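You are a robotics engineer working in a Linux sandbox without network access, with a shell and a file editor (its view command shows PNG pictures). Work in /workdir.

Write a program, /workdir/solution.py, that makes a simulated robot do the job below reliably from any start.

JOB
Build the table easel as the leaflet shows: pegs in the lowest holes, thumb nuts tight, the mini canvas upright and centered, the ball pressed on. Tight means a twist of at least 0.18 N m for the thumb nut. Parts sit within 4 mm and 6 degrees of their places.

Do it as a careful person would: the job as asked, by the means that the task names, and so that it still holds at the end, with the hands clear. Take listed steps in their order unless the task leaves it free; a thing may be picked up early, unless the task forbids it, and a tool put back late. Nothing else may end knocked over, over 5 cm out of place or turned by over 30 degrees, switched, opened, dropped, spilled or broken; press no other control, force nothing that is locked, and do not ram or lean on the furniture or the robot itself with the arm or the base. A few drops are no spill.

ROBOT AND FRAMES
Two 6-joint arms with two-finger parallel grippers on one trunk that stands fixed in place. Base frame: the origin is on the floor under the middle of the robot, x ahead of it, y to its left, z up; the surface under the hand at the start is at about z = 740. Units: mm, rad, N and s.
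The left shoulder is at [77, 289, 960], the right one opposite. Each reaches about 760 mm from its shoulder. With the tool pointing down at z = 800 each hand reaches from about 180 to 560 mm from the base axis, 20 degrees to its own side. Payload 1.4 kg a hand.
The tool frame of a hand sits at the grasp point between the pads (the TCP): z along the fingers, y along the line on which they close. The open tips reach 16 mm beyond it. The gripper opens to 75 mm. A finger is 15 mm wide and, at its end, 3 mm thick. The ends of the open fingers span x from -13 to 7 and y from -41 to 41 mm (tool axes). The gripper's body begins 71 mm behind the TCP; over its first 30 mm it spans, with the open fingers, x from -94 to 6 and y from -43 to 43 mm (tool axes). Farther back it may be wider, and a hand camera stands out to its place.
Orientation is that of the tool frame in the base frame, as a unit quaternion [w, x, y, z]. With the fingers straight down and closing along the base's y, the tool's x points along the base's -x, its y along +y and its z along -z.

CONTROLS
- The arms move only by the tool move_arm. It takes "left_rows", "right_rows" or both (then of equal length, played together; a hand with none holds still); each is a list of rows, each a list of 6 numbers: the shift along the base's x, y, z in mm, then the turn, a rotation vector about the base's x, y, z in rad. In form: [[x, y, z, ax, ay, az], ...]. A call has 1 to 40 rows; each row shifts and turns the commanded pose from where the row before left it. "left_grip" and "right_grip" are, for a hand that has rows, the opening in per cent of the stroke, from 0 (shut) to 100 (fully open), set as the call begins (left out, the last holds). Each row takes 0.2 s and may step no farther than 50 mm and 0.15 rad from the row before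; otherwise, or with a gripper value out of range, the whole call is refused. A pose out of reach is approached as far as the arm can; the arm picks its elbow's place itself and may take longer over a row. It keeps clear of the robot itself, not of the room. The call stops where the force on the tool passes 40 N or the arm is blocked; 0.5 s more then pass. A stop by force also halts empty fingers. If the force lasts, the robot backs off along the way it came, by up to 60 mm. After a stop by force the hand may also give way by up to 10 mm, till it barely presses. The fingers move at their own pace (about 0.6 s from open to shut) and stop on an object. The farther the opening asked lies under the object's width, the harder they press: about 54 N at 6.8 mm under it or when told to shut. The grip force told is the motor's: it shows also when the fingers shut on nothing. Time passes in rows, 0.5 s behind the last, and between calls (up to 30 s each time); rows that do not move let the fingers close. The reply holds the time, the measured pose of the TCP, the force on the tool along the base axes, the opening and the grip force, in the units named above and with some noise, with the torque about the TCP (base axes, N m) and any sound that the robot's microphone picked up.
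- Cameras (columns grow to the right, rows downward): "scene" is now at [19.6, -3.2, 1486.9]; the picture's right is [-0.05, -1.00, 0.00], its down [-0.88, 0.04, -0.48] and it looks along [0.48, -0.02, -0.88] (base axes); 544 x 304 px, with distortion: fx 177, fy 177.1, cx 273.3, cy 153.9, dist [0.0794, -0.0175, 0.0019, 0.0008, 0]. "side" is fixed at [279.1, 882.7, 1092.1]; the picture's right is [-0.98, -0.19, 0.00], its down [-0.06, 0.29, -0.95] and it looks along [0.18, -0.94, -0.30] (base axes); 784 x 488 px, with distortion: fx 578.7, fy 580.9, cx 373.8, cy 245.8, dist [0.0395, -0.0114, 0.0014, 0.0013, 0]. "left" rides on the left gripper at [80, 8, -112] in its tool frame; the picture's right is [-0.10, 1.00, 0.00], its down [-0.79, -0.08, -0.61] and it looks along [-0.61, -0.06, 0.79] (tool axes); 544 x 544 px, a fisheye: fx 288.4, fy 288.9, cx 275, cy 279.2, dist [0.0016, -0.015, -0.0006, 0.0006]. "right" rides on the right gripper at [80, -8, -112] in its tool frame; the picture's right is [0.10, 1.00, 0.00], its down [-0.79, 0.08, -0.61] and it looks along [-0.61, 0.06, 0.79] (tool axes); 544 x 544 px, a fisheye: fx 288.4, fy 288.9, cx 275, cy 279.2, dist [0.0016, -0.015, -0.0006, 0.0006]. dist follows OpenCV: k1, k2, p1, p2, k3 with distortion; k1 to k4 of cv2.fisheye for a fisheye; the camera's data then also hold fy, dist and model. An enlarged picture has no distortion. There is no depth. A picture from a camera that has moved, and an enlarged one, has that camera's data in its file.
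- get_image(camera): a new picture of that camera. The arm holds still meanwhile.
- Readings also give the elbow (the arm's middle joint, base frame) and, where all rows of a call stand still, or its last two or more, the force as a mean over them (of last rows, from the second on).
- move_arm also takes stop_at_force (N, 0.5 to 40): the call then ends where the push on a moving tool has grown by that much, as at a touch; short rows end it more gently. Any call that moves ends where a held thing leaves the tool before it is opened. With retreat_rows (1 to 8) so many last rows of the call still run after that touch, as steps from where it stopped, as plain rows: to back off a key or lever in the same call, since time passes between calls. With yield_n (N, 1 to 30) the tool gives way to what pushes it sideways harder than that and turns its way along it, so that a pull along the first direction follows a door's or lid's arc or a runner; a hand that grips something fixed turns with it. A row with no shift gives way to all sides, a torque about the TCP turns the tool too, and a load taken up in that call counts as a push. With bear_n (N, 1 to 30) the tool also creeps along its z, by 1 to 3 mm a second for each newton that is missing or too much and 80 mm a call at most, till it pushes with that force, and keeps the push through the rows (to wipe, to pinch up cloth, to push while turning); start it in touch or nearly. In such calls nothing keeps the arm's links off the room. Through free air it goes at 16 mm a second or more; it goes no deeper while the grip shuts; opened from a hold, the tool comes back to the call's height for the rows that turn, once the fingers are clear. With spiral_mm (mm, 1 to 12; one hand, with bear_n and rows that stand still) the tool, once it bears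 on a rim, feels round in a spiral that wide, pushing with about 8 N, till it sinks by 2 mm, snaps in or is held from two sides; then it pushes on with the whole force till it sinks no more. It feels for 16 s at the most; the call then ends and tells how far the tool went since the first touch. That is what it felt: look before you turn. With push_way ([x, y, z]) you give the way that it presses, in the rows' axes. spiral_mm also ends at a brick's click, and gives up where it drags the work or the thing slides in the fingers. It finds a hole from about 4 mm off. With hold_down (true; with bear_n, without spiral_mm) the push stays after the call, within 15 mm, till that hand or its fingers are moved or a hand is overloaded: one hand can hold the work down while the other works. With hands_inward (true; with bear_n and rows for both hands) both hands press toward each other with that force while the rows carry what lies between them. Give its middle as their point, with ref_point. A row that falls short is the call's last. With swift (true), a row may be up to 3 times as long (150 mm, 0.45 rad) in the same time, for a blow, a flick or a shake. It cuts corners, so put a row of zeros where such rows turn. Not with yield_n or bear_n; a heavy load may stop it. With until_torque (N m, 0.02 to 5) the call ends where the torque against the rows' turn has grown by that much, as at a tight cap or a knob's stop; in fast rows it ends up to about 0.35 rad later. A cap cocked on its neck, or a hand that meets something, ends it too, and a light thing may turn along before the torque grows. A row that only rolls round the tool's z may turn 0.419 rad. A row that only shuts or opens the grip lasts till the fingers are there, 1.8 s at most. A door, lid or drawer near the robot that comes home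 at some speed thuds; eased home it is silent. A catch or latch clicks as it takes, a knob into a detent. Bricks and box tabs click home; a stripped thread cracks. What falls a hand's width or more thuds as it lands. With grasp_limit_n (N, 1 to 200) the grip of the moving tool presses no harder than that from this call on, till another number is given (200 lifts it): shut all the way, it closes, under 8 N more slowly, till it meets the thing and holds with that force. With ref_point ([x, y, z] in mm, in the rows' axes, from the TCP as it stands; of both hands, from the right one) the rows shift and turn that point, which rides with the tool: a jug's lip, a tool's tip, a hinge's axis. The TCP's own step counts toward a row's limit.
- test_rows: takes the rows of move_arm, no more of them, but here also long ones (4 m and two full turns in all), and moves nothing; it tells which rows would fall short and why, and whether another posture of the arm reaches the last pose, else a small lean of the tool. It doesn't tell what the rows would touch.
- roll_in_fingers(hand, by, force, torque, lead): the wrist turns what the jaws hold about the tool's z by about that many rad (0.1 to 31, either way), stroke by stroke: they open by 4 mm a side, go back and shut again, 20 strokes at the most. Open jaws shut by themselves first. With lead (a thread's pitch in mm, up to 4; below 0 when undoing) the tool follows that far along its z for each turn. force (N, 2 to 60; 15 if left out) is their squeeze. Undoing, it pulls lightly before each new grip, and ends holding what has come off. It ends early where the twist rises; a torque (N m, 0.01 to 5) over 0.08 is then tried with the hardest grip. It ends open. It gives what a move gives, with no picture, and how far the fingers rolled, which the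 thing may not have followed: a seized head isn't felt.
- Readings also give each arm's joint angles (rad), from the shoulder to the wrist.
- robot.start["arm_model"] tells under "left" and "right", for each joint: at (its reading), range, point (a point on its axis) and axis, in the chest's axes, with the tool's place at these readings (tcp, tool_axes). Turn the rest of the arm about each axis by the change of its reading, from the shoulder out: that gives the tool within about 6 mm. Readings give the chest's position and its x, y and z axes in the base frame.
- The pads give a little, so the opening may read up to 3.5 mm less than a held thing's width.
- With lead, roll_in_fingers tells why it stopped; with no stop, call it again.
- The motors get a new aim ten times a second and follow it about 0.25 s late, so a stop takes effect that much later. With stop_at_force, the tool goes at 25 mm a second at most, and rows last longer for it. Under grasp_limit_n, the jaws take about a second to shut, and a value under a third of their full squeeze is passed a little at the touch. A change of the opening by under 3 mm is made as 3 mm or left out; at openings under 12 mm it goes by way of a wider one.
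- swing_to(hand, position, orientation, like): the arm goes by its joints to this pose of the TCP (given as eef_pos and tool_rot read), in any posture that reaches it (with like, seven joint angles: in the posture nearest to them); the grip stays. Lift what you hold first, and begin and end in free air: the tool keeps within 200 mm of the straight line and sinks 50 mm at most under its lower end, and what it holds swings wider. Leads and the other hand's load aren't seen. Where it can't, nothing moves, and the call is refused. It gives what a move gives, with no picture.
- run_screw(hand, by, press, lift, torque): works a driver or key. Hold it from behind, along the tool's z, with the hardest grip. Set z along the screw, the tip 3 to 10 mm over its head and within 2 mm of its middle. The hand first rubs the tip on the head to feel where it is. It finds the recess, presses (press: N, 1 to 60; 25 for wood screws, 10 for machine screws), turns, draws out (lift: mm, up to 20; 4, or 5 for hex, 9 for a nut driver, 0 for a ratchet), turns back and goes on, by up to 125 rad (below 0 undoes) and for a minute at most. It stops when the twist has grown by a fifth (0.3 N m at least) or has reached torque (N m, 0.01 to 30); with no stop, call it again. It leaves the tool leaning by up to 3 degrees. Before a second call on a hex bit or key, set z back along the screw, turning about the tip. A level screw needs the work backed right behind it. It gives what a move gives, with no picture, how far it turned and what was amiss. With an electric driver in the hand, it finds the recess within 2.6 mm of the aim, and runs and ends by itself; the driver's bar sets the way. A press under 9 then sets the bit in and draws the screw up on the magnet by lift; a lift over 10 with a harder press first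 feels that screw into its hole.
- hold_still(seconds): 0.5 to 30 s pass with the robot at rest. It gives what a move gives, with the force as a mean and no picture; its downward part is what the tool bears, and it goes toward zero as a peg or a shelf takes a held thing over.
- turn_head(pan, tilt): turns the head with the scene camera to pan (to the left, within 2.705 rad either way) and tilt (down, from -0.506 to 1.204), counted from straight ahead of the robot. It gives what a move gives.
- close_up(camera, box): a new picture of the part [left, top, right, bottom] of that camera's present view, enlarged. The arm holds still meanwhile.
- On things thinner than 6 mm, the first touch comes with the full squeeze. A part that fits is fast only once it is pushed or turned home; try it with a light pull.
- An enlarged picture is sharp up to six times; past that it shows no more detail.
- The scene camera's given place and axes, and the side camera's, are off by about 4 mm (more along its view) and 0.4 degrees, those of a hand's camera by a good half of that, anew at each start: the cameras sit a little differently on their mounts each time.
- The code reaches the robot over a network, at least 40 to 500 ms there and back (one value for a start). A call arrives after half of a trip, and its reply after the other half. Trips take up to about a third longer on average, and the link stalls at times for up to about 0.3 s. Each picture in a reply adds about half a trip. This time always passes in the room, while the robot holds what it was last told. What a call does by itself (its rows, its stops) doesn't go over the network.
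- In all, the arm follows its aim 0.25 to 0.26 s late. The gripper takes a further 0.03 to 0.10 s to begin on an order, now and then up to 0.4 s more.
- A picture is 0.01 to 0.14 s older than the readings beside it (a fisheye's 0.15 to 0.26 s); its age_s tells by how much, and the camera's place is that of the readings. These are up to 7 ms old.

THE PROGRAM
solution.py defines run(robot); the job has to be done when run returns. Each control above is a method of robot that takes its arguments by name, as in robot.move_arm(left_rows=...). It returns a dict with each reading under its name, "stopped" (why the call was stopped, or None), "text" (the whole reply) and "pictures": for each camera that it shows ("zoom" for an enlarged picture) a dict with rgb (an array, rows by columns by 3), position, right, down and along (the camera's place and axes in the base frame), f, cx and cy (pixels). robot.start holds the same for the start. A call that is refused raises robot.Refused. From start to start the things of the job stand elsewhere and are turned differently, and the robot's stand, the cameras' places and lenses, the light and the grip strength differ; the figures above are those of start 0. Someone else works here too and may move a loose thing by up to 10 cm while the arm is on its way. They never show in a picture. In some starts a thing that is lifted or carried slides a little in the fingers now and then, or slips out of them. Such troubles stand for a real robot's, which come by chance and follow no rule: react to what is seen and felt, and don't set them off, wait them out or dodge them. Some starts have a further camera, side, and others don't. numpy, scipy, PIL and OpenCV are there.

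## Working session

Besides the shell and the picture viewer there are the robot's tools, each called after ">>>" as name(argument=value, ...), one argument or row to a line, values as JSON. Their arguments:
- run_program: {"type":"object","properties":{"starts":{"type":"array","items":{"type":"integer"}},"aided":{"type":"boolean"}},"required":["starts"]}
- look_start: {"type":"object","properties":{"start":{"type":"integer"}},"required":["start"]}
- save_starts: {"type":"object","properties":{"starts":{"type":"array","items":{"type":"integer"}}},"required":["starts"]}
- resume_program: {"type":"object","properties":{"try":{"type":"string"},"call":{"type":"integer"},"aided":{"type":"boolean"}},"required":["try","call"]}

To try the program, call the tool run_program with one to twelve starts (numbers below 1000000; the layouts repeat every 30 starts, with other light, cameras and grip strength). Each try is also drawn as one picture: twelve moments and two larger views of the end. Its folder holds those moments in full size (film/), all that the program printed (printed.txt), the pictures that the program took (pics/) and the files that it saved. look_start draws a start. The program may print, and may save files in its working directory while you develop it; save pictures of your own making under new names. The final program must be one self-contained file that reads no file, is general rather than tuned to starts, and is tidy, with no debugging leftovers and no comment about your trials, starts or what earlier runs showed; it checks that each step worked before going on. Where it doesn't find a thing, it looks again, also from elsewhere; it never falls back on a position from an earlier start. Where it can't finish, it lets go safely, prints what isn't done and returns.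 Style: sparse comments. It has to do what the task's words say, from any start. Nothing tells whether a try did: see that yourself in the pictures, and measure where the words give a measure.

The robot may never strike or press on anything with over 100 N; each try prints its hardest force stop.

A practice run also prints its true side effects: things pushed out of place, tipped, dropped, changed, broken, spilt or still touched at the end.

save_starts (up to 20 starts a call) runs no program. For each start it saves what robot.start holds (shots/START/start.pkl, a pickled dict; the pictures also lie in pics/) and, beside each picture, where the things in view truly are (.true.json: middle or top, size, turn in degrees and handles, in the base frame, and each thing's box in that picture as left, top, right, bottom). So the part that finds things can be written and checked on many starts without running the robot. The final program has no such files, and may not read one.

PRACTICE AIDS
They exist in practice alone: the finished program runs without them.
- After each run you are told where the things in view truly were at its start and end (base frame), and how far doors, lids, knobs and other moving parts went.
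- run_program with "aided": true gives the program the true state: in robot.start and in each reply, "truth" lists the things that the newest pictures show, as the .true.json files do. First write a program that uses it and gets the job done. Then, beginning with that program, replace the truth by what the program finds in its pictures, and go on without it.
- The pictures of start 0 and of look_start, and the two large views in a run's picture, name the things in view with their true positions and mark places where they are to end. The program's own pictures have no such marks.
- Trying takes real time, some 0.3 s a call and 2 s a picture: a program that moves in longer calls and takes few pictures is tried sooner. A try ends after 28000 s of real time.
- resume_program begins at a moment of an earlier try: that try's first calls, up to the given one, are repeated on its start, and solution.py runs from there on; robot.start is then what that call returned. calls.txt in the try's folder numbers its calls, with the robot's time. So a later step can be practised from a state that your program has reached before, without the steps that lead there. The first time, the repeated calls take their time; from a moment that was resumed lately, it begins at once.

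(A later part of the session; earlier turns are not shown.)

```bash
cd /workdir; cat dev_head.py
```

```text
import pickle, time, traceback
LOG = open("log.txt", "w")
np.set_printoptions(precision=2, suppress=True, linewidth=200)
def log(*a):
    print(*a, file=LOG, flush=True)
NAMES={'easel base':'base','easel upright':'upright','ledge peg':'peg','canvas ledge':'ledge','cross rail':'rail','thumb nut':'nut','easel mast':'mast','mini canvas':'canvas','canvas clamp':'clamp','mast ball':'ball','canvas holder':'holder','peg holder':'block'}
def truth_pose(t):
    T=pose(t['centre'],rot(EZ*t['yaw']*DEG)@rot(EX*t['tilt']*DEG))
    if t['name']=='mini canvas': return T@turn(EX,-math.pi/2)@shift(0,0,-75)
    if t['name']=='ledge peg': T=T@turn(EX,math.pi)
    return T@shift(0,0,-t['size'][2]/2)
def aided(robot, cls=None):
    b = (cls or Planner)(Spy(robot))
    b.things = [new_thing(NAMES[t['name']], truth_pose(t), 1, 1) for t in robot.start['truth'] if t['name'] in NAMES]
    b.of_kind('base')[0].loosen()
    x = b.of_kind('block')[0].T[0, 3] + 340
    b.edge = x - 340 - 95
    b.fixtures = [Node(np.eye(4), shape=Shape(WHITE).solid([(x + a, y, z) for y in (-400, 300) for a, z in ((0, 740), (150, 1010), (250, 740))]).done())]
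    for a in b.arms: b.aim_camera(a)
    for a in b.arms: a.follow([PARKED])
    return b

class Spy:
    def __init__(self, robot, calls=0):
        self.__dict__.update(r=robot, calls=calls, start=robot.start, Refused=robot.Refused, last=None, known={})
    def __getattr__(self, name):
        f = getattr(self.r, name)
        def call(**kw):
            self.calls += 1
            r = f(**kw); self.last = r
            if name in ('get_image', 'close_up'):
                for k in {t['name'] for t in r.get('truth', [])}: self.known[k] = [t for t in r['truth'] if t['name'] == k]
            extra = [l for l in r['text'].split('\n') if not l.startswith(('time', 'left_', 'right_', 'chest', 'head', 'left j', 'right j', 'picture', 'truth', 'stops so far')) and l.strip()]
            if extra and name not in ('get_image', 'close_up'): log('   #', self.calls, name, *extra)
            return r
        return call
class _P(pickle.Pickler):
    def persistent_id(self, o):
        if isinstance(o, Spy): return ('robot',)
        if isinstance(o, type) and globals().get(o.__name__) is o and o.__module__ == __name__: return ('class', o.__name__)
        if isinstance(o, Shape):
            for k, s in SHAPES.items():
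                if s is o: return ('shape', k)
        if isinstance(o, Seat): return ('seat', SEATS.index(o))
def save(tag, b, **more):
    with open(f'state_{tag}.pkl', 'wb') as f: _P(f).dump((b, b.robot.calls, more))
    log('SAVED', tag, 'call', b.robot.calls)
def load(robot, path):
    spy = Spy(robot)
    class U(pickle.Unpickler):
        def persistent_load(self, p):
            return spy if p[0] == 'robot' else globals()[p[1]] if p[0] == 'class' else SHAPES[p[1]] if p[0] == 'shape' else SEATS[p[1]]
    b, spy.calls, more = U(open('/workdir/runs/' + path, 'rb')).load()
    b.__dict__.setdefault("aligned", True)
    return b, more
def truth(b, *kinds):
    return [(NAMES[t['name']], t['centre'], t['yaw'], t['tilt']) for t in b.robot.get_image(camera='scene')['truth'] if NAMES.get(t['name']) in kinds]
SHOWN = [0]
def show(fit, views):
    ims = []
    for view in views:
        im = view.rgb.copy()
        for t in fit.traces:
            if t.view is not view: continue
            for p, h in zip(t.uv + t.offsets()[:, None] * t.across, t.hit):
                cv2.circle(im, tuple(int(round(c * 16)) for c in p), 12, (0, 255, 0) if h > .3 else (255, 0, 255), -1, cv2.LINE_AA, 4)
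        ims.append(cv2.resize(im, (544, 544)) if im.shape[:2] != (544, 544) else im)
    SHOWN[0] += 1
    cv2.imwrite(f'w{SHOWN[0]:03d}.jpg', np.hstack(ims)[..., ::-1]); log('     shown', SHOWN[0])
def judge(b, n, fresh=False):
    if fresh and 'truth' in b.robot.start: b.robot.get_image(camera='scene')
    T = b.robot.known
    if 'easel base' not in T: return ''
    seat = SEATS[n]; t = T['easel base'][0]
    beam = truth_pose(t) @ BEAM
    want = apply(seat.poses[0], SHAPES[seat.kind].centre)
    c = [apply(inv(beam), t['centre']) - want for name, ts in T.items() if NAMES.get(name) == seat.kind for t in ts]
    return f"{seat.kind}{np.round(min(c, key=norm), 0).astype(int).tolist()}".replace(' ', '') if c else seat.kind + '?'
```

```bash
cd /workdir; cat src/l_nut.py src/i_grips.py src/e_parts.py
```

```text
# ---------------------------------------------------------------- the thumb nuts and the ball

NOTCH = 7.5 * DEG
KNOB_PITCHES = np.arange(-6, 7) * NOTCH
KNOB_GRIPS = np.array([frame((0, 0, 13), rot(EY * a) @ -EZ, EY) @ shift(z=-PAD) for a in KNOB_PITCHES])
KNOB_GAP, TWIST = 37.0, 0.28


class Fastener(Fitter):
    def knob_frame(self, seat):
        return pose(self.seated[seat].world()[:3, 3], self.beam()[:3, :3])

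    def stroke_plan(self, seat, wanted):
        """The arm, the grip and the angle of the longest stroke round a knob's axis, up to the notches wanted."""
        grips = np.array([turn(EZ, -a * NOTCH) for a in range(48)]) @ KNOB_GRIPS[:, None]
        T = self.knob_frame(seat) @ grips
        runs = np.stack([T, T @ shift(z=-30)], 2)
        bodies = [t for t in self.things if t is not self.seated[seat]] + self.fixtures
        plans = []
        for arm in self.arms:
            q, room = arm.joints(runs)
            ok = (room > (0.12, 0.05)).all(-1) & (np.abs(q - np.roll(q, 1, 1)).max((2, 3)) < 0.35)
            ok[ok] = self.room_cost(arm, runs[ok], np.full(ok.sum(), KNOB_GAP + 3), bodies) < 3
            notches = np.cumprod([np.roll(ok, -k, 1) for k in range(wanted + 1)], 0).sum(0) - 1
            merit = notches - 2 * np.abs(KNOB_PITCHES + 2 * NOTCH)[:, None] + np.clip(room[..., 0], 0, 0.5)
            best = np.unravel_index(merit.argmax(), merit.shape)
            plans.append((merit[best], arm, grips[best], notches[best] * NOTCH))
        return max(plans, key=lambda p: p[0])[1:]

    def straddle(self, seat, wanted):
        """Sets open fingers round a knob that has been put on."""
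        arm, grip, span = self.stroke_plan(seat, wanted)
        log("STROKE", arm.hand, span / DEG)
        if span < min(2, wanted - 1) * NOTCH:
            raise Trouble(f"no hand can work the {seat.kind}")
        self.park(self.other(arm))
        self.go(arm, arm.joints(self.knob_frame(seat) @ grip @ shift(z=-30))[0], KNOB_GAP + 3)
        for back in (12, 0):
            self.find_seated(arm, seat)
            arm.slide(self.knob_frame(seat) @ grip @ shift(z=-back), 6, trust=0.4)
        return arm, grip, span

    def wind(self, arm, seat, grip, angle, pace=NOTCH, **options):
        """Swings the hand round the stud to that angle from the start of its stroke."""
        W = self.knob_frame(seat) @ shift(z=-1)
        now = 1.5 - wrap(yaw_of(inv(W) @ arm.T @ inv(grip)) + 1.5)
        angles = np.linspace(now, angle, int(abs(angle - now) / pace) + 2)[1:]
        return arm.trace([W @ turn(EZ, -a) @ grip for a in angles], 1, 3, **options)

    def tighten(self, seat):
        """Runs the nut down in long strokes, then makes it tight in a slow one that stops at the twist."""
        arm, grip, span = self.straddle(seat, 21)
        turned, unseen, snug = 0.0, 0.0, False
        while turned < 60:
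            angle, pace, stop = (min(span, 26 * DEG), 1.5 * DEG, TWIST) if snug else (span, NOTCH, TWIST / 2)
            reply = self.wind(arm, seat, grip, angle, pace, gap=0, trust=0, until_torque=stop)
            twist = np.dot(reply[arm.hand + "_wrist_torque"], self.beam()[:3, 2])
            met, gripped = "torque" in (arm.stopped or ""), 21 < arm.gap < 28
            log("  stroke", snug, met, round(twist, 2), arm.gap, arm.force)
            if not gripped or arm.stopped and not met:
                self.seated[seat].doubted = True
                raise Trouble("the fingers lost the nut")
            tight, snug = snug and (met or twist > TWIST + 0.04), met or twist > 0.2
            self.wind(arm, seat, grip, 0, gap=KNOB_GAP, trust=0.3)
            turned, unseen = turned + angle, unseen + angle
            if unseen > 7 or snug:
                unseen = 0.0
                self.find_seated(arm, seat, RIVALS[:3] if tight else ())
                if tight and self.height(seat) < 2.2:
                    self.fastened.add(seat)
                    return self.withdraw(arm)
        raise Trouble("the nut doesn't get tight")

    def press(self, seat):
        """Pushes the ball till it snaps on, keeping the hand on the mast's line as the arm bends."""
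        arm, grip, _ = self.straddle(seat, 1)
        for most in (18, 26, 33):
            arm.set_gap(0)
            T, way, depth, snapped = arm.T, self.way_out(seat), 0, False
            while 21 < arm.gap < 28 and depth < 50 and not (snapped or arm.stopped or arm.force @ way > most):
                depth += 2
                snapped = "snap" in arm.trace([moved(T, -way * depth)], trust=0.8, pushing=way)["text"]
                log("  press", depth, arm.force, snapped)
            if not arm.stopped:
                arm.trace(line(moved(T, -way * depth), moved(T, -way), 5), trust=0)
            arm.set_gap(KNOB_GAP)
            if snapped:
                self.fastened.add(seat)
                self.straighten(arm, seat, grip)
                return self.withdraw(arm)
            self.find_seated(arm, seat)
            arm.slide(T, 3, trust=1)
        self.seated[seat].doubted = True
        raise Trouble("the ball doesn't snap on")

    def straighten(self, arm, seat, grip):
        """Draws the frame forward by the ball, held lightly, and eases it back, so that it sags less in its sockets."""
        self.find_seated(arm, seat)
        arm.slide(self.knob_frame(seat) @ grip, 6, trust=0.4)
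        way, back = self.way_out(seat), self.beam()[:3, 1]
        lean = apply(self.guide(seat), seat.lead) - apply(self.beam(), seat.lead)
        upright = moved(arm.T, (lean @ way) * way - lean)
        log("  LEAN", self.beam()[:3, :3].T @ lean)
        try:
            arm.play([STILL] * 8, 0, grasp_limit_n=6)
            for forward in (15, 3):
                arm.slide(moved(upright, -forward * back), 2, trust=0)
                log("  drawn", self.beam()[:3, :3].T @ (arm.T - upright)[:3, 3], arm.gap, arm.force)
        finally:
            arm.set_gap(KNOB_GAP, grasp_limit_n=200)


# ---------------------------------------------------------------- where parts are held and where they go

PAD = 8.0
ALL_ROUND = [rot(EZ * a) @ EY for a in np.arange(12) * math.pi / 12]

# Pad point, closing direction, width and dislike, all in the part's own axes.
GRIPS = {
    "base": [(apply(BEAM, (x, 0, -9)), BEAM[:3, 1], 34, abs(x) / 30) for x in (-35, 0, 35)]
    + [((k * 94, 15, 13), EX, 22, 4) for k in (-1, 1)] + [((0, 68.5, 12), EY, 22, 4)],
    "upright": [((0, 0, z), y, 16, (z - 72) / 60) for z in (72, 95, 125) for y in (EX, EY)],
    "peg": [((0, 0, z), y, w, dislike) for z, w, dislike in ((3, 14, 0), (6.5, 14, 0), (24, 5.5, 3.5))
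            for y in ALL_ROUND[::2]] + [((0, 0, 19), EZ, 38, 3)],
    "ledge": [((x, 0, 12), EY, 56, (x / 36) ** 2) for x in (-90, -44, 0, 44, 90)]
    + [((x, 15, 10), EZ, 20, 2) for x in (-40, 0, 40)],
    "rail": [((x, 0, 8), y, w, abs(x) / 30) for x in (-55, -25, 0, 25, 55) for y, w in ((EY, 29), (EZ, 16))],
    "nut": [((0, 0, z), y, 26, (11 - z) / 2) for z in (7, 11) for y in ALL_ROUND] + [((0, 0, 7), EZ, 14, 2)],
    "mast": [((0, 0, z), y, w, abs(z - 128) / 60) for z in (128, 185, 210) for y, w in ((EX, 22), (EY, 12))],
    "canvas": [((x, 0, 133), EY, 18, abs(x) / 35) for x in (-80, -55, -33, 0, 33, 55, 80)],
    "clamp": [((0, y, 19), EX, 50, (y / 24) ** 2) for y in (-23, -12, 0, 12, 23)]
    + [((x, 0, 19), EY, 58, 1 + abs(x) / 18) for x in (-18, 0, 18)] + [((0, -12, 17), EZ, 20, 2)],
    "ball": [((0, 0, 11), y, 26, 0) for y in ALL_ROUND],
}
# A canvas that lies on its face is taken by a bar of its frame.
BAR_GRIPS = [(np.array((0, 7, 75)) + k * out * y, y, 33, 0) for y, out in ((EX, 83.5), (EZ, 58.5)) for k in (-1, 1)]


def clears_table(T):
    behind_tips = HAND_POINTS[:, 2] < -12
    return table_gaps(HAND_POINTS[behind_tips], HAND_RADII[behind_tips], T) > 3


def grips_for(thing, rough):
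    """Tool poses in the part's axes as the fingers come in and once they are shut, with widths and dislikes."""
    T = thing.world()
    down, found = -T[2, :3], []
    skews, pitches = [(0, 0)], np.arange(-8, 9) * 7.5
    grips = BAR_GRIPS if thing.kind == "canvas" and down[1] < -0.7 else GRIPS[thing.kind]
    if rough and grips is not BAR_GRIPS:
        pitches = np.r_[pitches, np.outer((-1, 1), (41, 47.5, 50, 52, 55)).ravel()]
        skews += [(k * a, 0) for k in (-1, 1) for a in (12, 24, 32, 40, 47)[:5 if thing.kind == "canvas" else 2]]
        skews += [(0, k * 22) for k in (-1, 1) if thing.kind != "canvas"]
    steepest = np.clip(min(abs(down @ y) for _, y, _, _ in grips) + 0.05, 0.3, 0.76)
    for point, y, width, dislike in grips:
        if abs(down @ y) > steepest:
            continue
        z = unit(down - (down @ y) * np.asarray(y))
        for pitch in pitches * DEG:
            for k in (-1, 1):
                shut = frame(point, rot(np.asarray(y) * pitch) @ z, k * np.asarray(y))
                for lean, twist in skews:
                    if thing.kind == "peg" and (twist if width == 14 else lean):
                        continue
                    skew = pose(R=rot(np.cross(y, z) * lean * DEG) @ rot(z * twist * DEG))
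                    coming = shift(*point) @ skew @ inv(shift(*point)) @ shut
                    found.append((coming, shut, width, dislike + abs(pitch) + (abs(lean) + abs(twist)) / 5))
    if not found:
        raise Trouble(f"the {thing.kind} lies so that it can't be taken")
    coming, shut, width, dislike = (np.array(v) for v in zip(*found))
    tips = [(x, y, PAD) for x in (-6, 6) for y in (-1, 1)] * np.c_[np.ones(len(width)), width / 2 + 6,
                                                                   np.ones(len(width))][:, None]
    lowest = apply(T @ coming, tips)[..., 2].min(1) - TABLE
    back = np.maximum(0, 2 - lowest) / np.maximum(-(T @ coming)[:, 2, 2], 0.1)
    for G in (coming, shut):
        G[:, :3, 3] -= G[:, :3, 2] * (PAD + back[:, None])
    ok = (back < 9) & clears_table(T @ coming)
    return coming[ok], shut[ok], width[ok], (dislike + back / 4)[ok]


# How far beside its mouth a part still goes in, and how far it may stand out once it is home.
CAPTURE = dict(upright=1.7, peg=1.3, ledge=2, rail=1.1, nut=1, mast=2.5, canvas=1.6, clamp=2, ball=1.2)
HIGHEST = dict(upright=1.6, peg=1.9, ledge=2, rail=1.6, nut=2.5, mast=2, canvas=2.2, clamp=2.5, ball=2.5)


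class Seat:
    """A part's place on the easel: its equivalent poses in the beam's axes, and the straight way in.

    mouths are the distances from the seat at which its leading point (beam axes, when seated) enters something;
    play is how loosely it sits, about that point; tell is how far from there a camera best sees whether it is home.
    """

    def __init__(self, kind, T, turns, lead, mouths, play, travel=None, out=EZ, side=0):
        self.kind, self.lead, self.mouths, self.play = kind, np.array(lead, float), mouths, play
        self.travel, self.out, self.side, self.capture = travel or mouths[0], out, side, CAPTURE[kind]
        self.span, self.tell = 110 if kind in ("ledge", "rail", "canvas") else 0, 230 if kind == "mast" else 10
        self.details = (-SOCKET_X, SOCKET_X) if kind == "rail" else ()
        self.poses = np.array([T @ turn(EZ, 2 * math.pi * i / turns) for i in range(turns)])
        stops = np.linspace(0, self.travel + 8, max(4, int(self.travel / 22) + 1))
        self.ways = np.stack([moved(self.poses, out * s) for s in stops], 1)

    def runs(self, shut, width):
        """The different runs of the tool (beam axes) for these grips, a grip of each, and the run by grip and pose."""
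        grip, way = np.indices((len(shut), len(self.poses))).reshape(2, -1)
        first, which = distinct(np.c_[(self.poses[way] @ shut[grip]).reshape(-1, 16), width[grip]])
        return self.ways[way[first]] @ shut[grip[first], None], grip[first], which.reshape(len(shut), -1)


def easel_seats():
    hole, shoulder, stud, dowel = (z - SOCKET_DEPTH for z in (42, 148.4, 176, 256))
    ledge, rail_top, foot = hole + 7, shoulder + 16, -SOCKET_DEPTH
    sides = list(enumerate((-SOCKET_X, SOCKET_X)))
    return ([Seat("upright", shift(x, 0, foot), 2, (x, 0, foot), [SOCKET_DEPTH], (0.15, 0.15, 0.4, 0.7, 0.7, 1), side=i)
             for i, x in sides]
            + [Seat("peg", shift(x, -21.2, hole) @ turn(EX, -math.pi / 2), 36, (x, 16.8, hole), [24.8],
                    (0.3, 0.3, 1.5, 1.5, 1.5, 0), out=-EY, side=i) for i, x in sides]
            + [Seat("ledge", shift(0, -LEDGE_HOLES, ledge), 1, (0, 0, ledge), [shoulder - ledge],
                    (0.7, 0.7, 0.7, 2.5, 0.4, 0.5), stud - ledge),
               Seat("rail", shift(0, 0, shoulder), 2, (0, 0, shoulder), [stud - shoulder],
                    (1.2, 1.5, 0.4, 1, 0.3, 0.7))]
            + [Seat("nut", shift(x, 0, rail_top), 24, (x, 0, rail_top), [stud - rail_top],
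                    (1, 1.5, 1.5, 1, 1, 0), side=i) for i, x in sides]
            + [Seat("mast", shift(0, 0, foot), 2, (0, 0, foot), [z - foot for z in (rail_top, ledge + 20, 0)],
                    (0.2, 0.2, 0.5, 0.6, 0.5, 0.8)),
               Seat("canvas", shift(0, -25.7, ledge + 12), 1, (0, -25.7, ledge + 12), [8], (2, 1.5, 0.6, 2, 0.3, 0.7)),
               Seat("clamp", shift(0, -CLAMP_HOLE, ledge + 155), 1, (0, 0, ledge + 162), [dowel - 8.5 - ledge - 162, 7],
                    (1.5, 2, 1.5, 2, 1, 2), dowel - ledge - 155),
               Seat("ball", shift(0, 0, dowel - 8.5), 24, (0, 0, dowel - 8.5), [8.5], (1.5, 2, 1.5, 0, 0, 0))])


SEATS = easel_seats()


# ---------------------------------------------------------------- the kit and the gripper

TABLE = 740.0
BEAM = shift(0, -22.67, 45) @ turn(EX, -10 * DEG)
SOCKET_X, SOCKET_DEPTH = 65.0, 24.0
LEDGE_HOLES, CLAMP_HOLE = 13.7, 13.0
BALL_RINGS = (-50.3, -25, 0, 30, 60, 88)


def eased_box(xs, ys, zs, c=0.8):
    corners = np.array([(x, y, z) for x in xs for y in ys for z in zs], float)
    return [p - np.sign(p - corners.mean(0)) * c * (1 - e) for p in corners for e in np.eye(3)]


def kit_shapes():
    base = Shape(WOOD).box((-105, 105), (-17, 17), (-30, 0), T=BEAM).slot(11.25, 6.25, BEAM)
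    base.solid(eased_box((-83.3, 83.3), (57.7, 79.4), (5.5, 18.5)), smooth=0.5)
    ledge = Shape(WOOD).box((-110, 110), (-0.8, 28), (0, 20)).box((-110, 110), (-28, -0.8), (0, 12))
    ledge.box((-110, 110), (-28, -22), (12, 19.6)).slot(11.9, 6.85, shift(0, LEDGE_HOLES, 20))
    rail = Shape(WOOD).box((-85, 85), (-14.5, 14.5), (0, 16)).slot(11.85, 6.7, shift(0, 0, 16))
    clamp = Shape(WOOD).box((-25, 25), (-29, 29), (7, 27)).slot(11.7, 6.6, shift(0, CLAMP_HOLE, 27))
    clamp.slot(11.7, 6.6, shift(0, CLAMP_HOLE, 7) @ turn(EX, math.pi))
    upright = Shape(WOOD).bar([(6.5, 6.5, 0), (8, 8, 3.1), (8, 8, 145), (6.8, 6.8, 148.4)], smooth=0.8)
    upright.lathe([(2.8, 148.4), (2.8, 176)], n=12, tint=STEEL)
    holder = Shape(BLUE).box((-110, 110), (-10, 10), (0, 6), seen=False)
    for k in (-1, 1):
        base.solid(eased_box((k * 83.3, k * 105), (-87.4, 87.4), (3.8, 20.6)), smooth=0.5)
        base.slot(8.25, 8.25, BEAM @ shift(k * SOCKET_X))
        ledge.slot(8.8, 8.8, shift(k * SOCKET_X, LEDGE_HOLES, 20))
        rail.slot(3.7, 3.7, shift(k * SOCKET_X, 0, 16))
        clamp.box((-25, 25), (k * 23.2, k * 29), (0, 7))
        holder.box((-110, 110), (k * 10, k * 35), (0, 30))
        for z in (42, 62, 82):
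            upright.bore(3, shift(0, k * 8, z) @ turn(EX, -k * math.pi / 2))
    mast = Shape(BROWN).bar([(8.1, 3.5, 0), (11, 6, 7), (11, 6, 245.8), (9.4, 4.4, 247.5)], smooth=0.8)
    mast.lathe([(3.9, 247.5), (3.9, 256)], n=16)
    peg = Shape(RED).lathe([(7, 0), (7, 13.2)]).lathe([(2.75, 13.2), (2.75, 35), (1.7, 38)], n=16)
    nut = Shape(BRASS).lathe([(12.7, 4.2), (12.7, 13.3), (12, 14)], n=24, smooth=0.8)
    nut.lathe([(7.7, 0), (7.7, 4.2)]).bore(3.2, shift(0, 0, 14))
    ball = Shape(RED).lathe([(13 * math.cos(a), 10 + 13 * math.sin(a)) for a in np.radians(BALL_RINGS)], n=24)
    ball.bore(4, turn(EX, math.pi))
    canvas = Shape(WHITE).box((-100, 100), (-8.9, 8.9), (0, 150)).box((-68.5, 68.5), (9, 9.05), (31.5, 118.5))
    for k, tint in ((-1, BLUE), (1, WOOD)):
        canvas.box((-100, 100), (k * 8.9, k * 9), (0, 150), tint=tint, seen=False)
        canvas.seam((-100, -6, 75 + k * 75), (100, -6, 75 + k * 75), k * EZ)
        canvas.seam((k * 100, -6, 0), (k * 100, -6, 150), k * EX)
        for z in (33, 117):
            canvas.seam((k * 100, -6, z), (k * 100, 8.9, z), k * EX)
    stretcher = Shape(WOOD).box((-100, 100), (-9, -6), (0, 150))
    for k in (-1, 1):
        stretcher.box((k * 67, k * 100), (-6, 9), (0, 150)).box((-67, 67), (-6, 9), (75 + k * 42, 75 + k * 75))
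    block = Shape(BLUE).box((-40, 40), (-20, 20), (0, 30))
    shapes = dict(base=base, upright=upright, peg=peg, ledge=ledge, rail=rail, nut=nut, mast=mast, canvas=canvas,
                  clamp=clamp, ball=ball, holder=holder, block=block, stretcher=stretcher)
    return {name: s.done() for name, s in shapes.items()}


def finger_shape(gap, sides=(-1, 1), end=3):
    sections = [(15.95, -6, 0.3, 3.3), (-8.9, -25.4, 0.4, 7.55), (-41.5, -57.6, 3.4, 21.3), (-57, -98, 3.4, 24)]
    s = Shape(BLACK)
    for k in sides:
        for i in range(end):
            s.solid([(x, k * (gap / 2 + y), z) for z, rear, inner, outer in sections[i:i + 2]
                     for x in (rear, 5.7) for y in (inner, outer)], smooth=-1, seen=i < 2)
    return s.done()


def hand_cloud():
    """Balls that cover the gripper: centres, their shift per mm of opening, and radii."""
    body = Shape(BLACK).box((-90, 2), (-40, 40), (-83, -62)).box((-87, -77), (-7, 7), (-105, -83))
    body.lathe([(25, -185), (25, -83)], T=shift(-44)).box((-20, 80), (-5, 5), (-123, -121))
    body.box((79, 95), (-14, 14), (-126, -108))
    pieces = [(body.done().cloud(14), 0, 7)]
    for k in (-1, 1):
        whole = finger_shape(0, [k]).cloud(12)
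        pieces += [(finger_shape(0, [k], 1).cloud(6), k, 0), (whole[whole[:, 2] < -12], k, 1.5)]
    return (np.vstack([p for p, _, _ in pieces]), np.concatenate([np.full(len(p), k / 2) for p, k, _ in pieces]),
            np.concatenate([np.full(len(p), float(r)) for p, _, r in pieces]))


SHAPES = kit_shapes()
CLOUDS = {name: s.cloud(max(7.0, s.radius / 9)) for name, s in SHAPES.items()}
HAND_BODY = Shape(BLACK).box((-98, 7), (-45, 45), (-90, -57)).lathe([(31, -230), (31, -90)], n=8, T=shift(-44)).done()
HAND_POINTS, HAND_SLIDE, HAND_RADII = hand_cloud()
```

View /workdir/runs/080_start331/film.png

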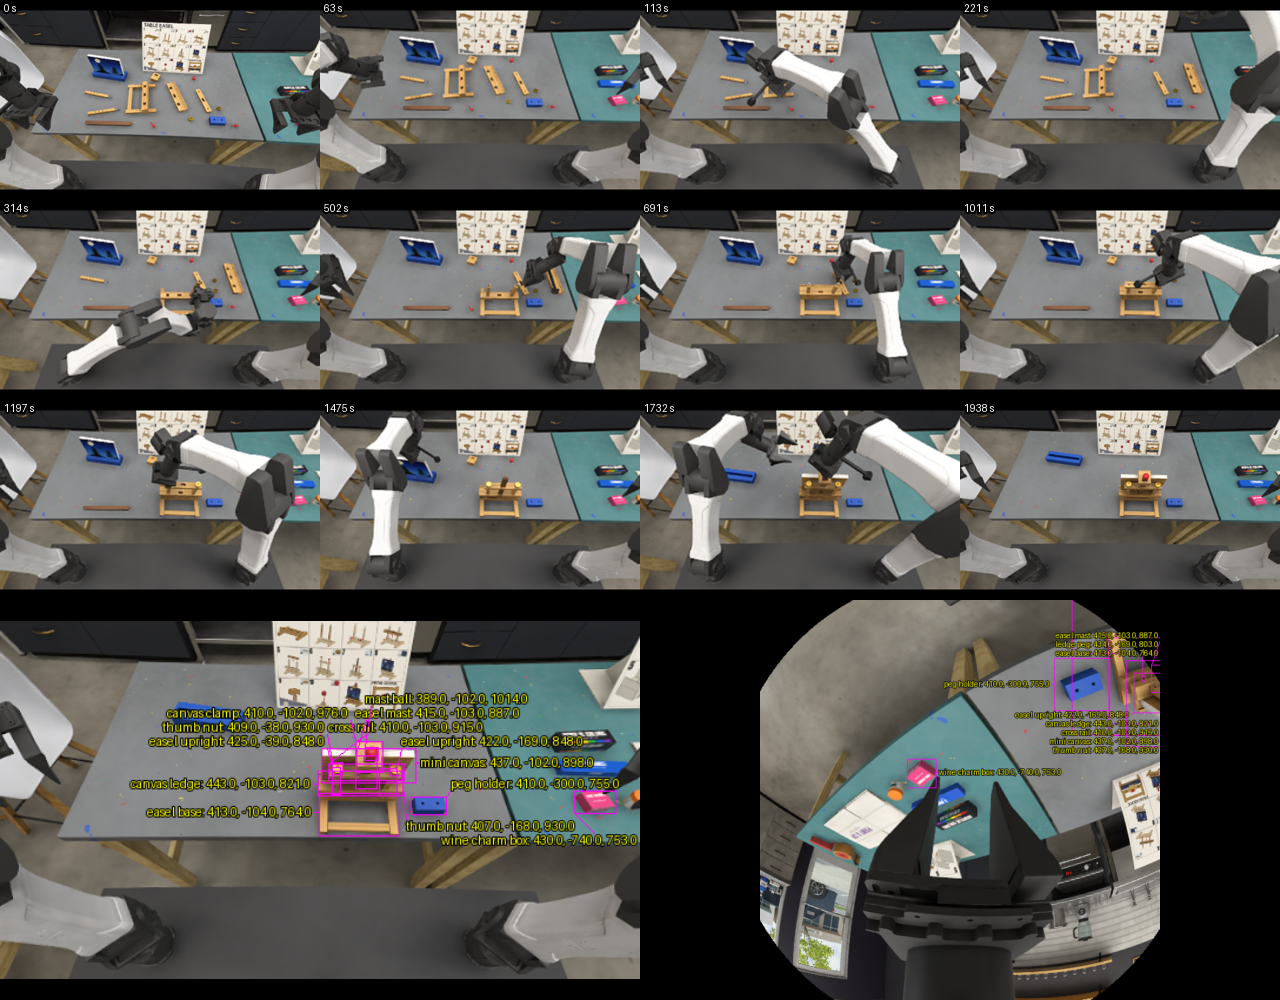

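```bash
cd /workdir; ls runs/080_start331 | grep -v -e '^w' -e state | head -30; grep -h -e LEAN -e drawn runs/080_*/log.txt; ls runs/080_start331/film
```

```text
calls.txt
film
film.png
log.txt
pics
printed.txt
solution.py
  LEAN [-0.21  3.27  0.04]
  drawn [-0.36 -7.2   0.64] 24.9 [-2.36 -4.58 -1.36]
  drawn [-0.63 -0.4   0.3 ] 24.9 [1.17 1.61 3.51]
  LEAN [0.31 2.7  0.08]
  drawn [-0.93 -7.23  0.17] 24.5 [-4.27 -1.03 -3.05]
  drawn [-1.1   0.83 -0.06] 24.5 [3.08 1.27 1.53]
  LEAN [-0.24  2.96 -0.04]
  drawn [ 1.09 -7.88  0.54] 24.5 [-4.68  1.79  0.25]
  drawn [ 0.46 -1.35  0.34] 24.5 [ 3.14 -2.09  3.39]
  LEAN [-0.46  3.01  0.2 ]
  drawn [ 0.21 -9.37 -0.16] 24.8 [ 1.14 -2.04  0.1 ]
  drawn [ 0.73 -2.91  0.34] 24.8 [-0.96  0.71 -2.11]
  LEAN [-0.15  2.66  0.07]
  drawn [ 1.09 -9.03 -0.07] 24.6 [-4.22  2.48 -0.55]
  drawn [ 1.18 -1.1  -0.21] 24.6 [ 3.   -3.06  4.2 ]
  LEAN [0.43 2.37 0.14]
  drawn [-0.41 -9.4   0.27] 24.8 [-3.71 -1.07  0.38]
  drawn [-0.3  -1.75  0.38] 24.8 [2.68 1.6  4.46]
  LEAN [0.16 2.4  0.12]
  drawn [ 0.79 -7.39  1.21] 24.5 [-3.24 -6.2  -2.88]
  drawn [0.31 1.28 0.97] 24.5 [3.78 3.94 2.1 ]
LEANS ledge [407.38 -77.02 750.  ] [0. 0. 1.] 0.0 7
  LEAN [-0.46  1.82  0.08]
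  drawn [ 1.1  -7.75 -0.42] 25.0 [-2.59 -4.68 -2.64]
  drawn [ 0.89 -0.86 -0.5 ] 25.0 [2.5  2.93 0.95]
  LEAN [-0.03  3.92 -0.09]
  drawn [ 0.41 -7.21  1.64] 24.9 [-3.89 -5.04 -2.71]
  drawn [-0.32 -0.18  1.34] 24.9 [3.74 2.84 4.64]
  LEAN [-0.26  1.97 -0.01]
  drawn [ 0.43 -7.32  0.52] 24.6 [-3.98  1.92  0.06]
  drawn [-0.14 -1.    0.3 ] 24.6 [ 1.99 -1.86  3.4 ]
00_0s.png
01_63s.png
02_113s.png
03_221s.png
04_314s.png
05_502s.png
06_691s.png
07_1011s.png
08_1197s.png
09_1475s.png
10_1732s.png
11_1938s.png
```

```bash
cd /workdir; grep ^CLOCK runs/080_start331/log.txt | cut -c1-220; sed -n '770,830p' runs/080_start331/log.txt | cut -c1-200
```

```text
CLOCK -4 ready 2 1
CLOCK -3 bearings 86 16
CLOCK -2 parts 90 17
CLOCK -1 down 194 37
CLOCK 0 upright 240 41 [0,2,0]
CLOCK 1 upright 281 44 [0,2,0] [0,1,0]
CLOCK 2 peg 332 53 [0,2,0] [0,2,0] [0,0,0]
CLOCK 3 peg 379 58 [0,2,0] [0,2,0] [0,0,0] [0,0,0]
CLOCK 4 ledge 442 64 [0,1,0] [0,0,0] [0,-1,0] [0,-1,0] [0,0,-1]
CLOCK 5 rail 580 84 [0,1,0] [0,1,0] [0,-1,0] [0,-1,0] [0,0,-1] [0,2,1]
CLOCK 6 nut 763 95 [0,1,0] [0,0,0] [0,0,0] [-1,-1,0] [0,0,-1] [0,2,1] [1,2,0]
CLOCK 7 nut 918 104 [0,1,0] [0,1,0] [0,0,0] [0,-1,0] [0,0,-1] [0,3,0] [1,3,0] [1,2,0]
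CLOCK 8 mast 980 113 [0,1,0] [0,2,0] [0,0,0] [0,-1,0] [0,1,-1] [0,4,0] [1,3,0] [0,3,0] [0,4,0]
CLOCK 9 canvas 1070 128 [0,0,0] [0,1,0] [-1,-1,0] [0,-1,0] [0,0,-1] [0,2,1] [0,1,1] [0,1,1] [0,2,0] [-3,3,-1]
CLOCK 10 clamp 1143 138 [0,0,0] [0,1,0] [-1,0,0] [-1,-1,0] [0,0,-1] [0,2,1] [0,1,0] [0,1,1] [0,2,0] [-3,3,-1] [1,3,-1]
CLOCK 11 ball 1300 147 [0,0,0] [0,1,0] [-1,-1,0] [0,-1,0] [0,0,-1] [0,2,1] [0,1,1] [0,1,1] [0,2,0] [-3,3,-1] [0,3,-1] [1,3,-2]
CLOCK 12 back 1317 148 [0,0,0] [0,1,0] [-1,-1,0] [0,-1,0] [0,0,-1] [0,2,1] [0,1,0] [0,1,1] [0,2,0] [-3,3,-1] [0,3,-1] [0,4,-2]
CLOCK 13 canvas 1433 170 [0,1,0] [0,1,0] [0,0,0] [0,-1,0] [2,0,-1] [1,3,0] [1,2,0] [1,2,0] [1,3,0] [2,5,-1] [2,5,-1] [2,6,-1]
CLOCK 14 clamp 1444 173 [0,1,0] [0,1,0] [0,0,0] [0,-1,0] [2,0,-1] [1,3,0] [1,2,0] [1,2,0] [1,3,0] [2,5,-1] [2,5,-1] [2,6,-1]
CLOCK 15 ball 1453 175 [0,1,0] [0,1,0] [0,0,0] [0,-1,0] [2,0,-1] [1,3,0] [1,2,0] [1,2,0] [1,3,0] [2,5,-1] [2,5,-1] [2,6,-1]
   watch canvas 0.77 0.88 [('canvas', 0.76), ('base', 0.92), ('upright', 0.87), ('upright', 0.91), ('peg', 0.76), ('peg', 0.73), ('ledge', 0.91), ('rail', 0.68), ('nut', 0.64), ('nut', 0.89), ('mast',
     shown 120
 inspected canvas [-2.35  0.15  1.41 -0.52  0.01 -0.31]
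RESEAT canvas right 1.808324808100418 False
   watch canvas 0.99 0.86 [('canvas', 0.98), ('base', 0.79), ('upright', 0.0), ('upright', 0.0), ('peg', 0.0), ('peg', 0.0), ('ledge', 0.0), ('rail', 0.87), ('nut', 0.84), ('nut', 0.76), ('mast', 0.59
     shown 121
 seated [-2.71 -0.37 -7.32 -0.88  0.16 -0.35]
   watch canvas 0.95 0.88 [('canvas', 0.94), ('base', 0.84), ('upright', 0.0), ('upright', 0.0), ('peg', 0.0), ('peg', 0.0), ('ledge', 0.0), ('rail', 0.82), ('nut', 0.72), ('nut', 0.82), ('mast', 0.65
     shown 122
 seated [-2.11 -0.31 -6.11 -0.57  0.08 -0.44]
shut 17.4 18 [ 1.15 -0.06  1.59]
eye 684 56 1.71 248 [ 0.95 -0.18 -0.27] [ 0.21 -0.11 -0.97]
   watch canvas 0.71 0.83 [('canvas', 0.77), ('base', 0.9), ('upright', 0.84), ('upright', 0.8), ('peg', 0.55), ('peg', 0.74), ('ledge', 0.9), ('rail', 0.61), ('nut', 0.82), ('nut', 0.75), ('mast', 0.
     shown 123
 sight [-2.46 -0.23  0.37 -0.9   0.18 -0.41] at 10 [ 1.15 -0.06  1.59]
   watch canvas 0.74 0.88 [('canvas', 0.78), ('base', 0.91), ('upright', 0.87), ('upright', 0.77), ('peg', 0.5), ('peg', 0.71), ('ledge', 0.91), ('rail', 0.7), ('nut', 0.87), ('nut', 0.72), ('mast', 0
     shown 124
 sight [-2.02 -0.23  0.42  0.07  0.08 -0.19] at 10 [-3.3 -0.5  3.4]
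   watch canvas 0.79 0.86 [('canvas', 0.83), ('base', 0.91), ('upright', 0.83), ('upright', 0.76), ('peg', 0.51), ('peg', 0.75), ('ledge', 0.92), ('rail', 0.69), ('nut', 0.83), ('nut', 0.72), ('mast',
     shown 125
 sight [-1.93 -0.21  0.37  0.5  -0.1  -0.13] at 10 [-3.16 -1.5   0.47]
   watch canvas 0.7 0.83 [('canvas', 0.77), ('base', 0.9), ('upright', 0.84), ('upright', 0.79), ('peg', 0.55), ('peg', 0.72), ('ledge', 0.91), ('rail', 0.59), ('nut', 0.87), ('nut', 0.77), ('mast', 0
     shown 126
 sight [-1.25  0.06  0.37  0.35 -0.15 -0.06] at 10 [ 2.55 -1.09  3.69]
   rivals [ 0.36  3.    6.    9.   12.  ] [0.35 0.31 0.16 0.2  0.2 ]
   watch canvas 0.69 0.8 [('canvas', 0.77), ('base', 0.89), ('upright', 0.88), ('upright', 0.73), ('peg', 0.58), ('peg', 0.75), ('ledge', 0.93), ('rail', 0.83), ('nut', 0.84), ('nut', 0.82), ('mast', 
     shown 127
 seated [ 0.89  0.96  0.64 -0.27  0.12 -0.13]
eye 717 60 2.14 232 [ 0.94  0.11 -0.31] [0.02 1.   0.  ]
   rivals [ 0.46  3.    6.    9.   12.  ] [0.75 0.72 0.43 0.42 0.4 ]
   watch canvas 0.72 0.89 [('canvas', 0.71), ('base', 0.9), ('upright', 0.82), ('upright', 0.91), ('peg', 0.75), ('peg', 0.54), ('ledge', 0.86), ('rail', 0.78), ('nut', 0.9), ('nut', 0.91), ('mast', 0
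     shown 128
   rivals [ 0.45  3.    6.    9.   12.  ] [0.74 0.71 0.42 0.42 0.4 ]
   watch canvas 0.71 0.89 [('canvas', 0.7), ('base', 0.91), ('upright', 0.83), ('upright', 0.92), ('peg', 0.75), ('peg', 0.47), ('ledge', 0.87), ('rail', 0.79), ('nut', 0.87), ('nut', 0.89), ('mast', 
     shown 129
 inspected canvas [ 0.96  0.62  0.47 -0.47  0.    0.04]
SAVED 14 call 886
CLOCK 13 canvas 1433 170 [0,1,0] [0,1,0] [0,0,0] [0,-1,0] [2,0,-1] [1,3,0] [1,2,0] [1,2,0] [1,3,0] [2,5,-1] [2,5,-1] [2,6,-1]
eye 631 60 2.07 193 [ 0.08  0.97 -0.24] [-0.17  0.01  0.99]
   rivals [-0.48  3.    6.    9.   12.  ] [1.4  0.63 0.54 0.5  0.45]
   watch clamp 0.9 0.86 [('clamp', 0.89), ('base', 0.0), ('upright', 0.0), ('upright', 0.0), ('peg', 0.0), ('peg', 0.0), ('ledge', 0.0), ('rail', 0.93), ('nut', 0.83), ('nut', 0.87), ('mast', 0.54), (
     shown 130
   rivals [-0.92  3.    6.    9.   12.  ] [1.41 0.59 0.58 0.47 0.4 ]
   watch clamp 0.92 0.88 [('clamp', 0.91), ('base', 0.0), ('upright', 0.0), ('upright', 0.0), ('peg', 0.0), ('peg', 0.0), ('ledge', 0.0), ('rail', 0.93), ('nut', 0.79), ('nut', 0.86), ('mast', 0.86), 
     shown 131
 inspected clamp [ 1.86 -0.23 -0.89 -1.83  0.54 -0.52]
SAVED 15 call 890
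CLOCK 14 clamp 1444 173 [0,1,0] [0,1,0] [0,0,0] [0,-1,0] [2,0,-1] [1,3,0] [1,2,0] [1,2,0] [1,3,0] [2,5,-1] [2,5,-1] [2,6,-1]
eye 516 60 2.8 213 [ 0.17  0.96 -0.21] [-0.18 -0.    0.98]
   rivals [ 0.58  3.    6.    9.   12.  ] [1.32 1.28 0.27 0.3  0.35]
   watch ball 0.88 0.86 [('ball', 0.85), ('base', 0.0), ('upright', 0.0), ('upright', 0.0), ('peg', 0.0), ('peg', 0.0), ('ledge', 0.0), ('rail', 0.78), ('nut', 0.0), ('nut', 0.0), ('mast', 0.82), ('cl
     shown 132
   rivals [ 0.34  3.    6.    9.   12.  ] [1.3  1.27 0.37 0.3  0.27]
   watch ball 0.87 0.85 [('ball', 0.85), ('base', 0.0), ('upright', 0.0), ('upright', 0.0), ('peg', 0.0), ('peg', 0.0), ('ledge', 0.0), ('rail', 0.73), ('nut', 0.0), ('nut', 0.0), ('mast', 0.82), ('cl
     shown 133
 inspected ball [ 0.67  0.02  1.37  0.01  0.02 -0.04]
SAVED 16 call 893
CLOCK 15 ball 1453 175 [0,1,0] [0,1,0] [0,0,0] [0,-1,0] [2,0,-1] [1,3,0] [1,2,0] [1,2,0] [1,3,0] [2,5,-1] [2,5,-1] [2,6,-1]
DONE 1453 175
VERDICT upright[0,1,0] upright[0,1,0] peg[0,0,0] peg[0,-1,0] ledge[2,0,-1] rail[1,3,0] nut[1,2,0] nut[1,2,0] mast[1,3,0] canvas[2,5,-1] clamp[2,5,-1] ball[2,6,-1]
```

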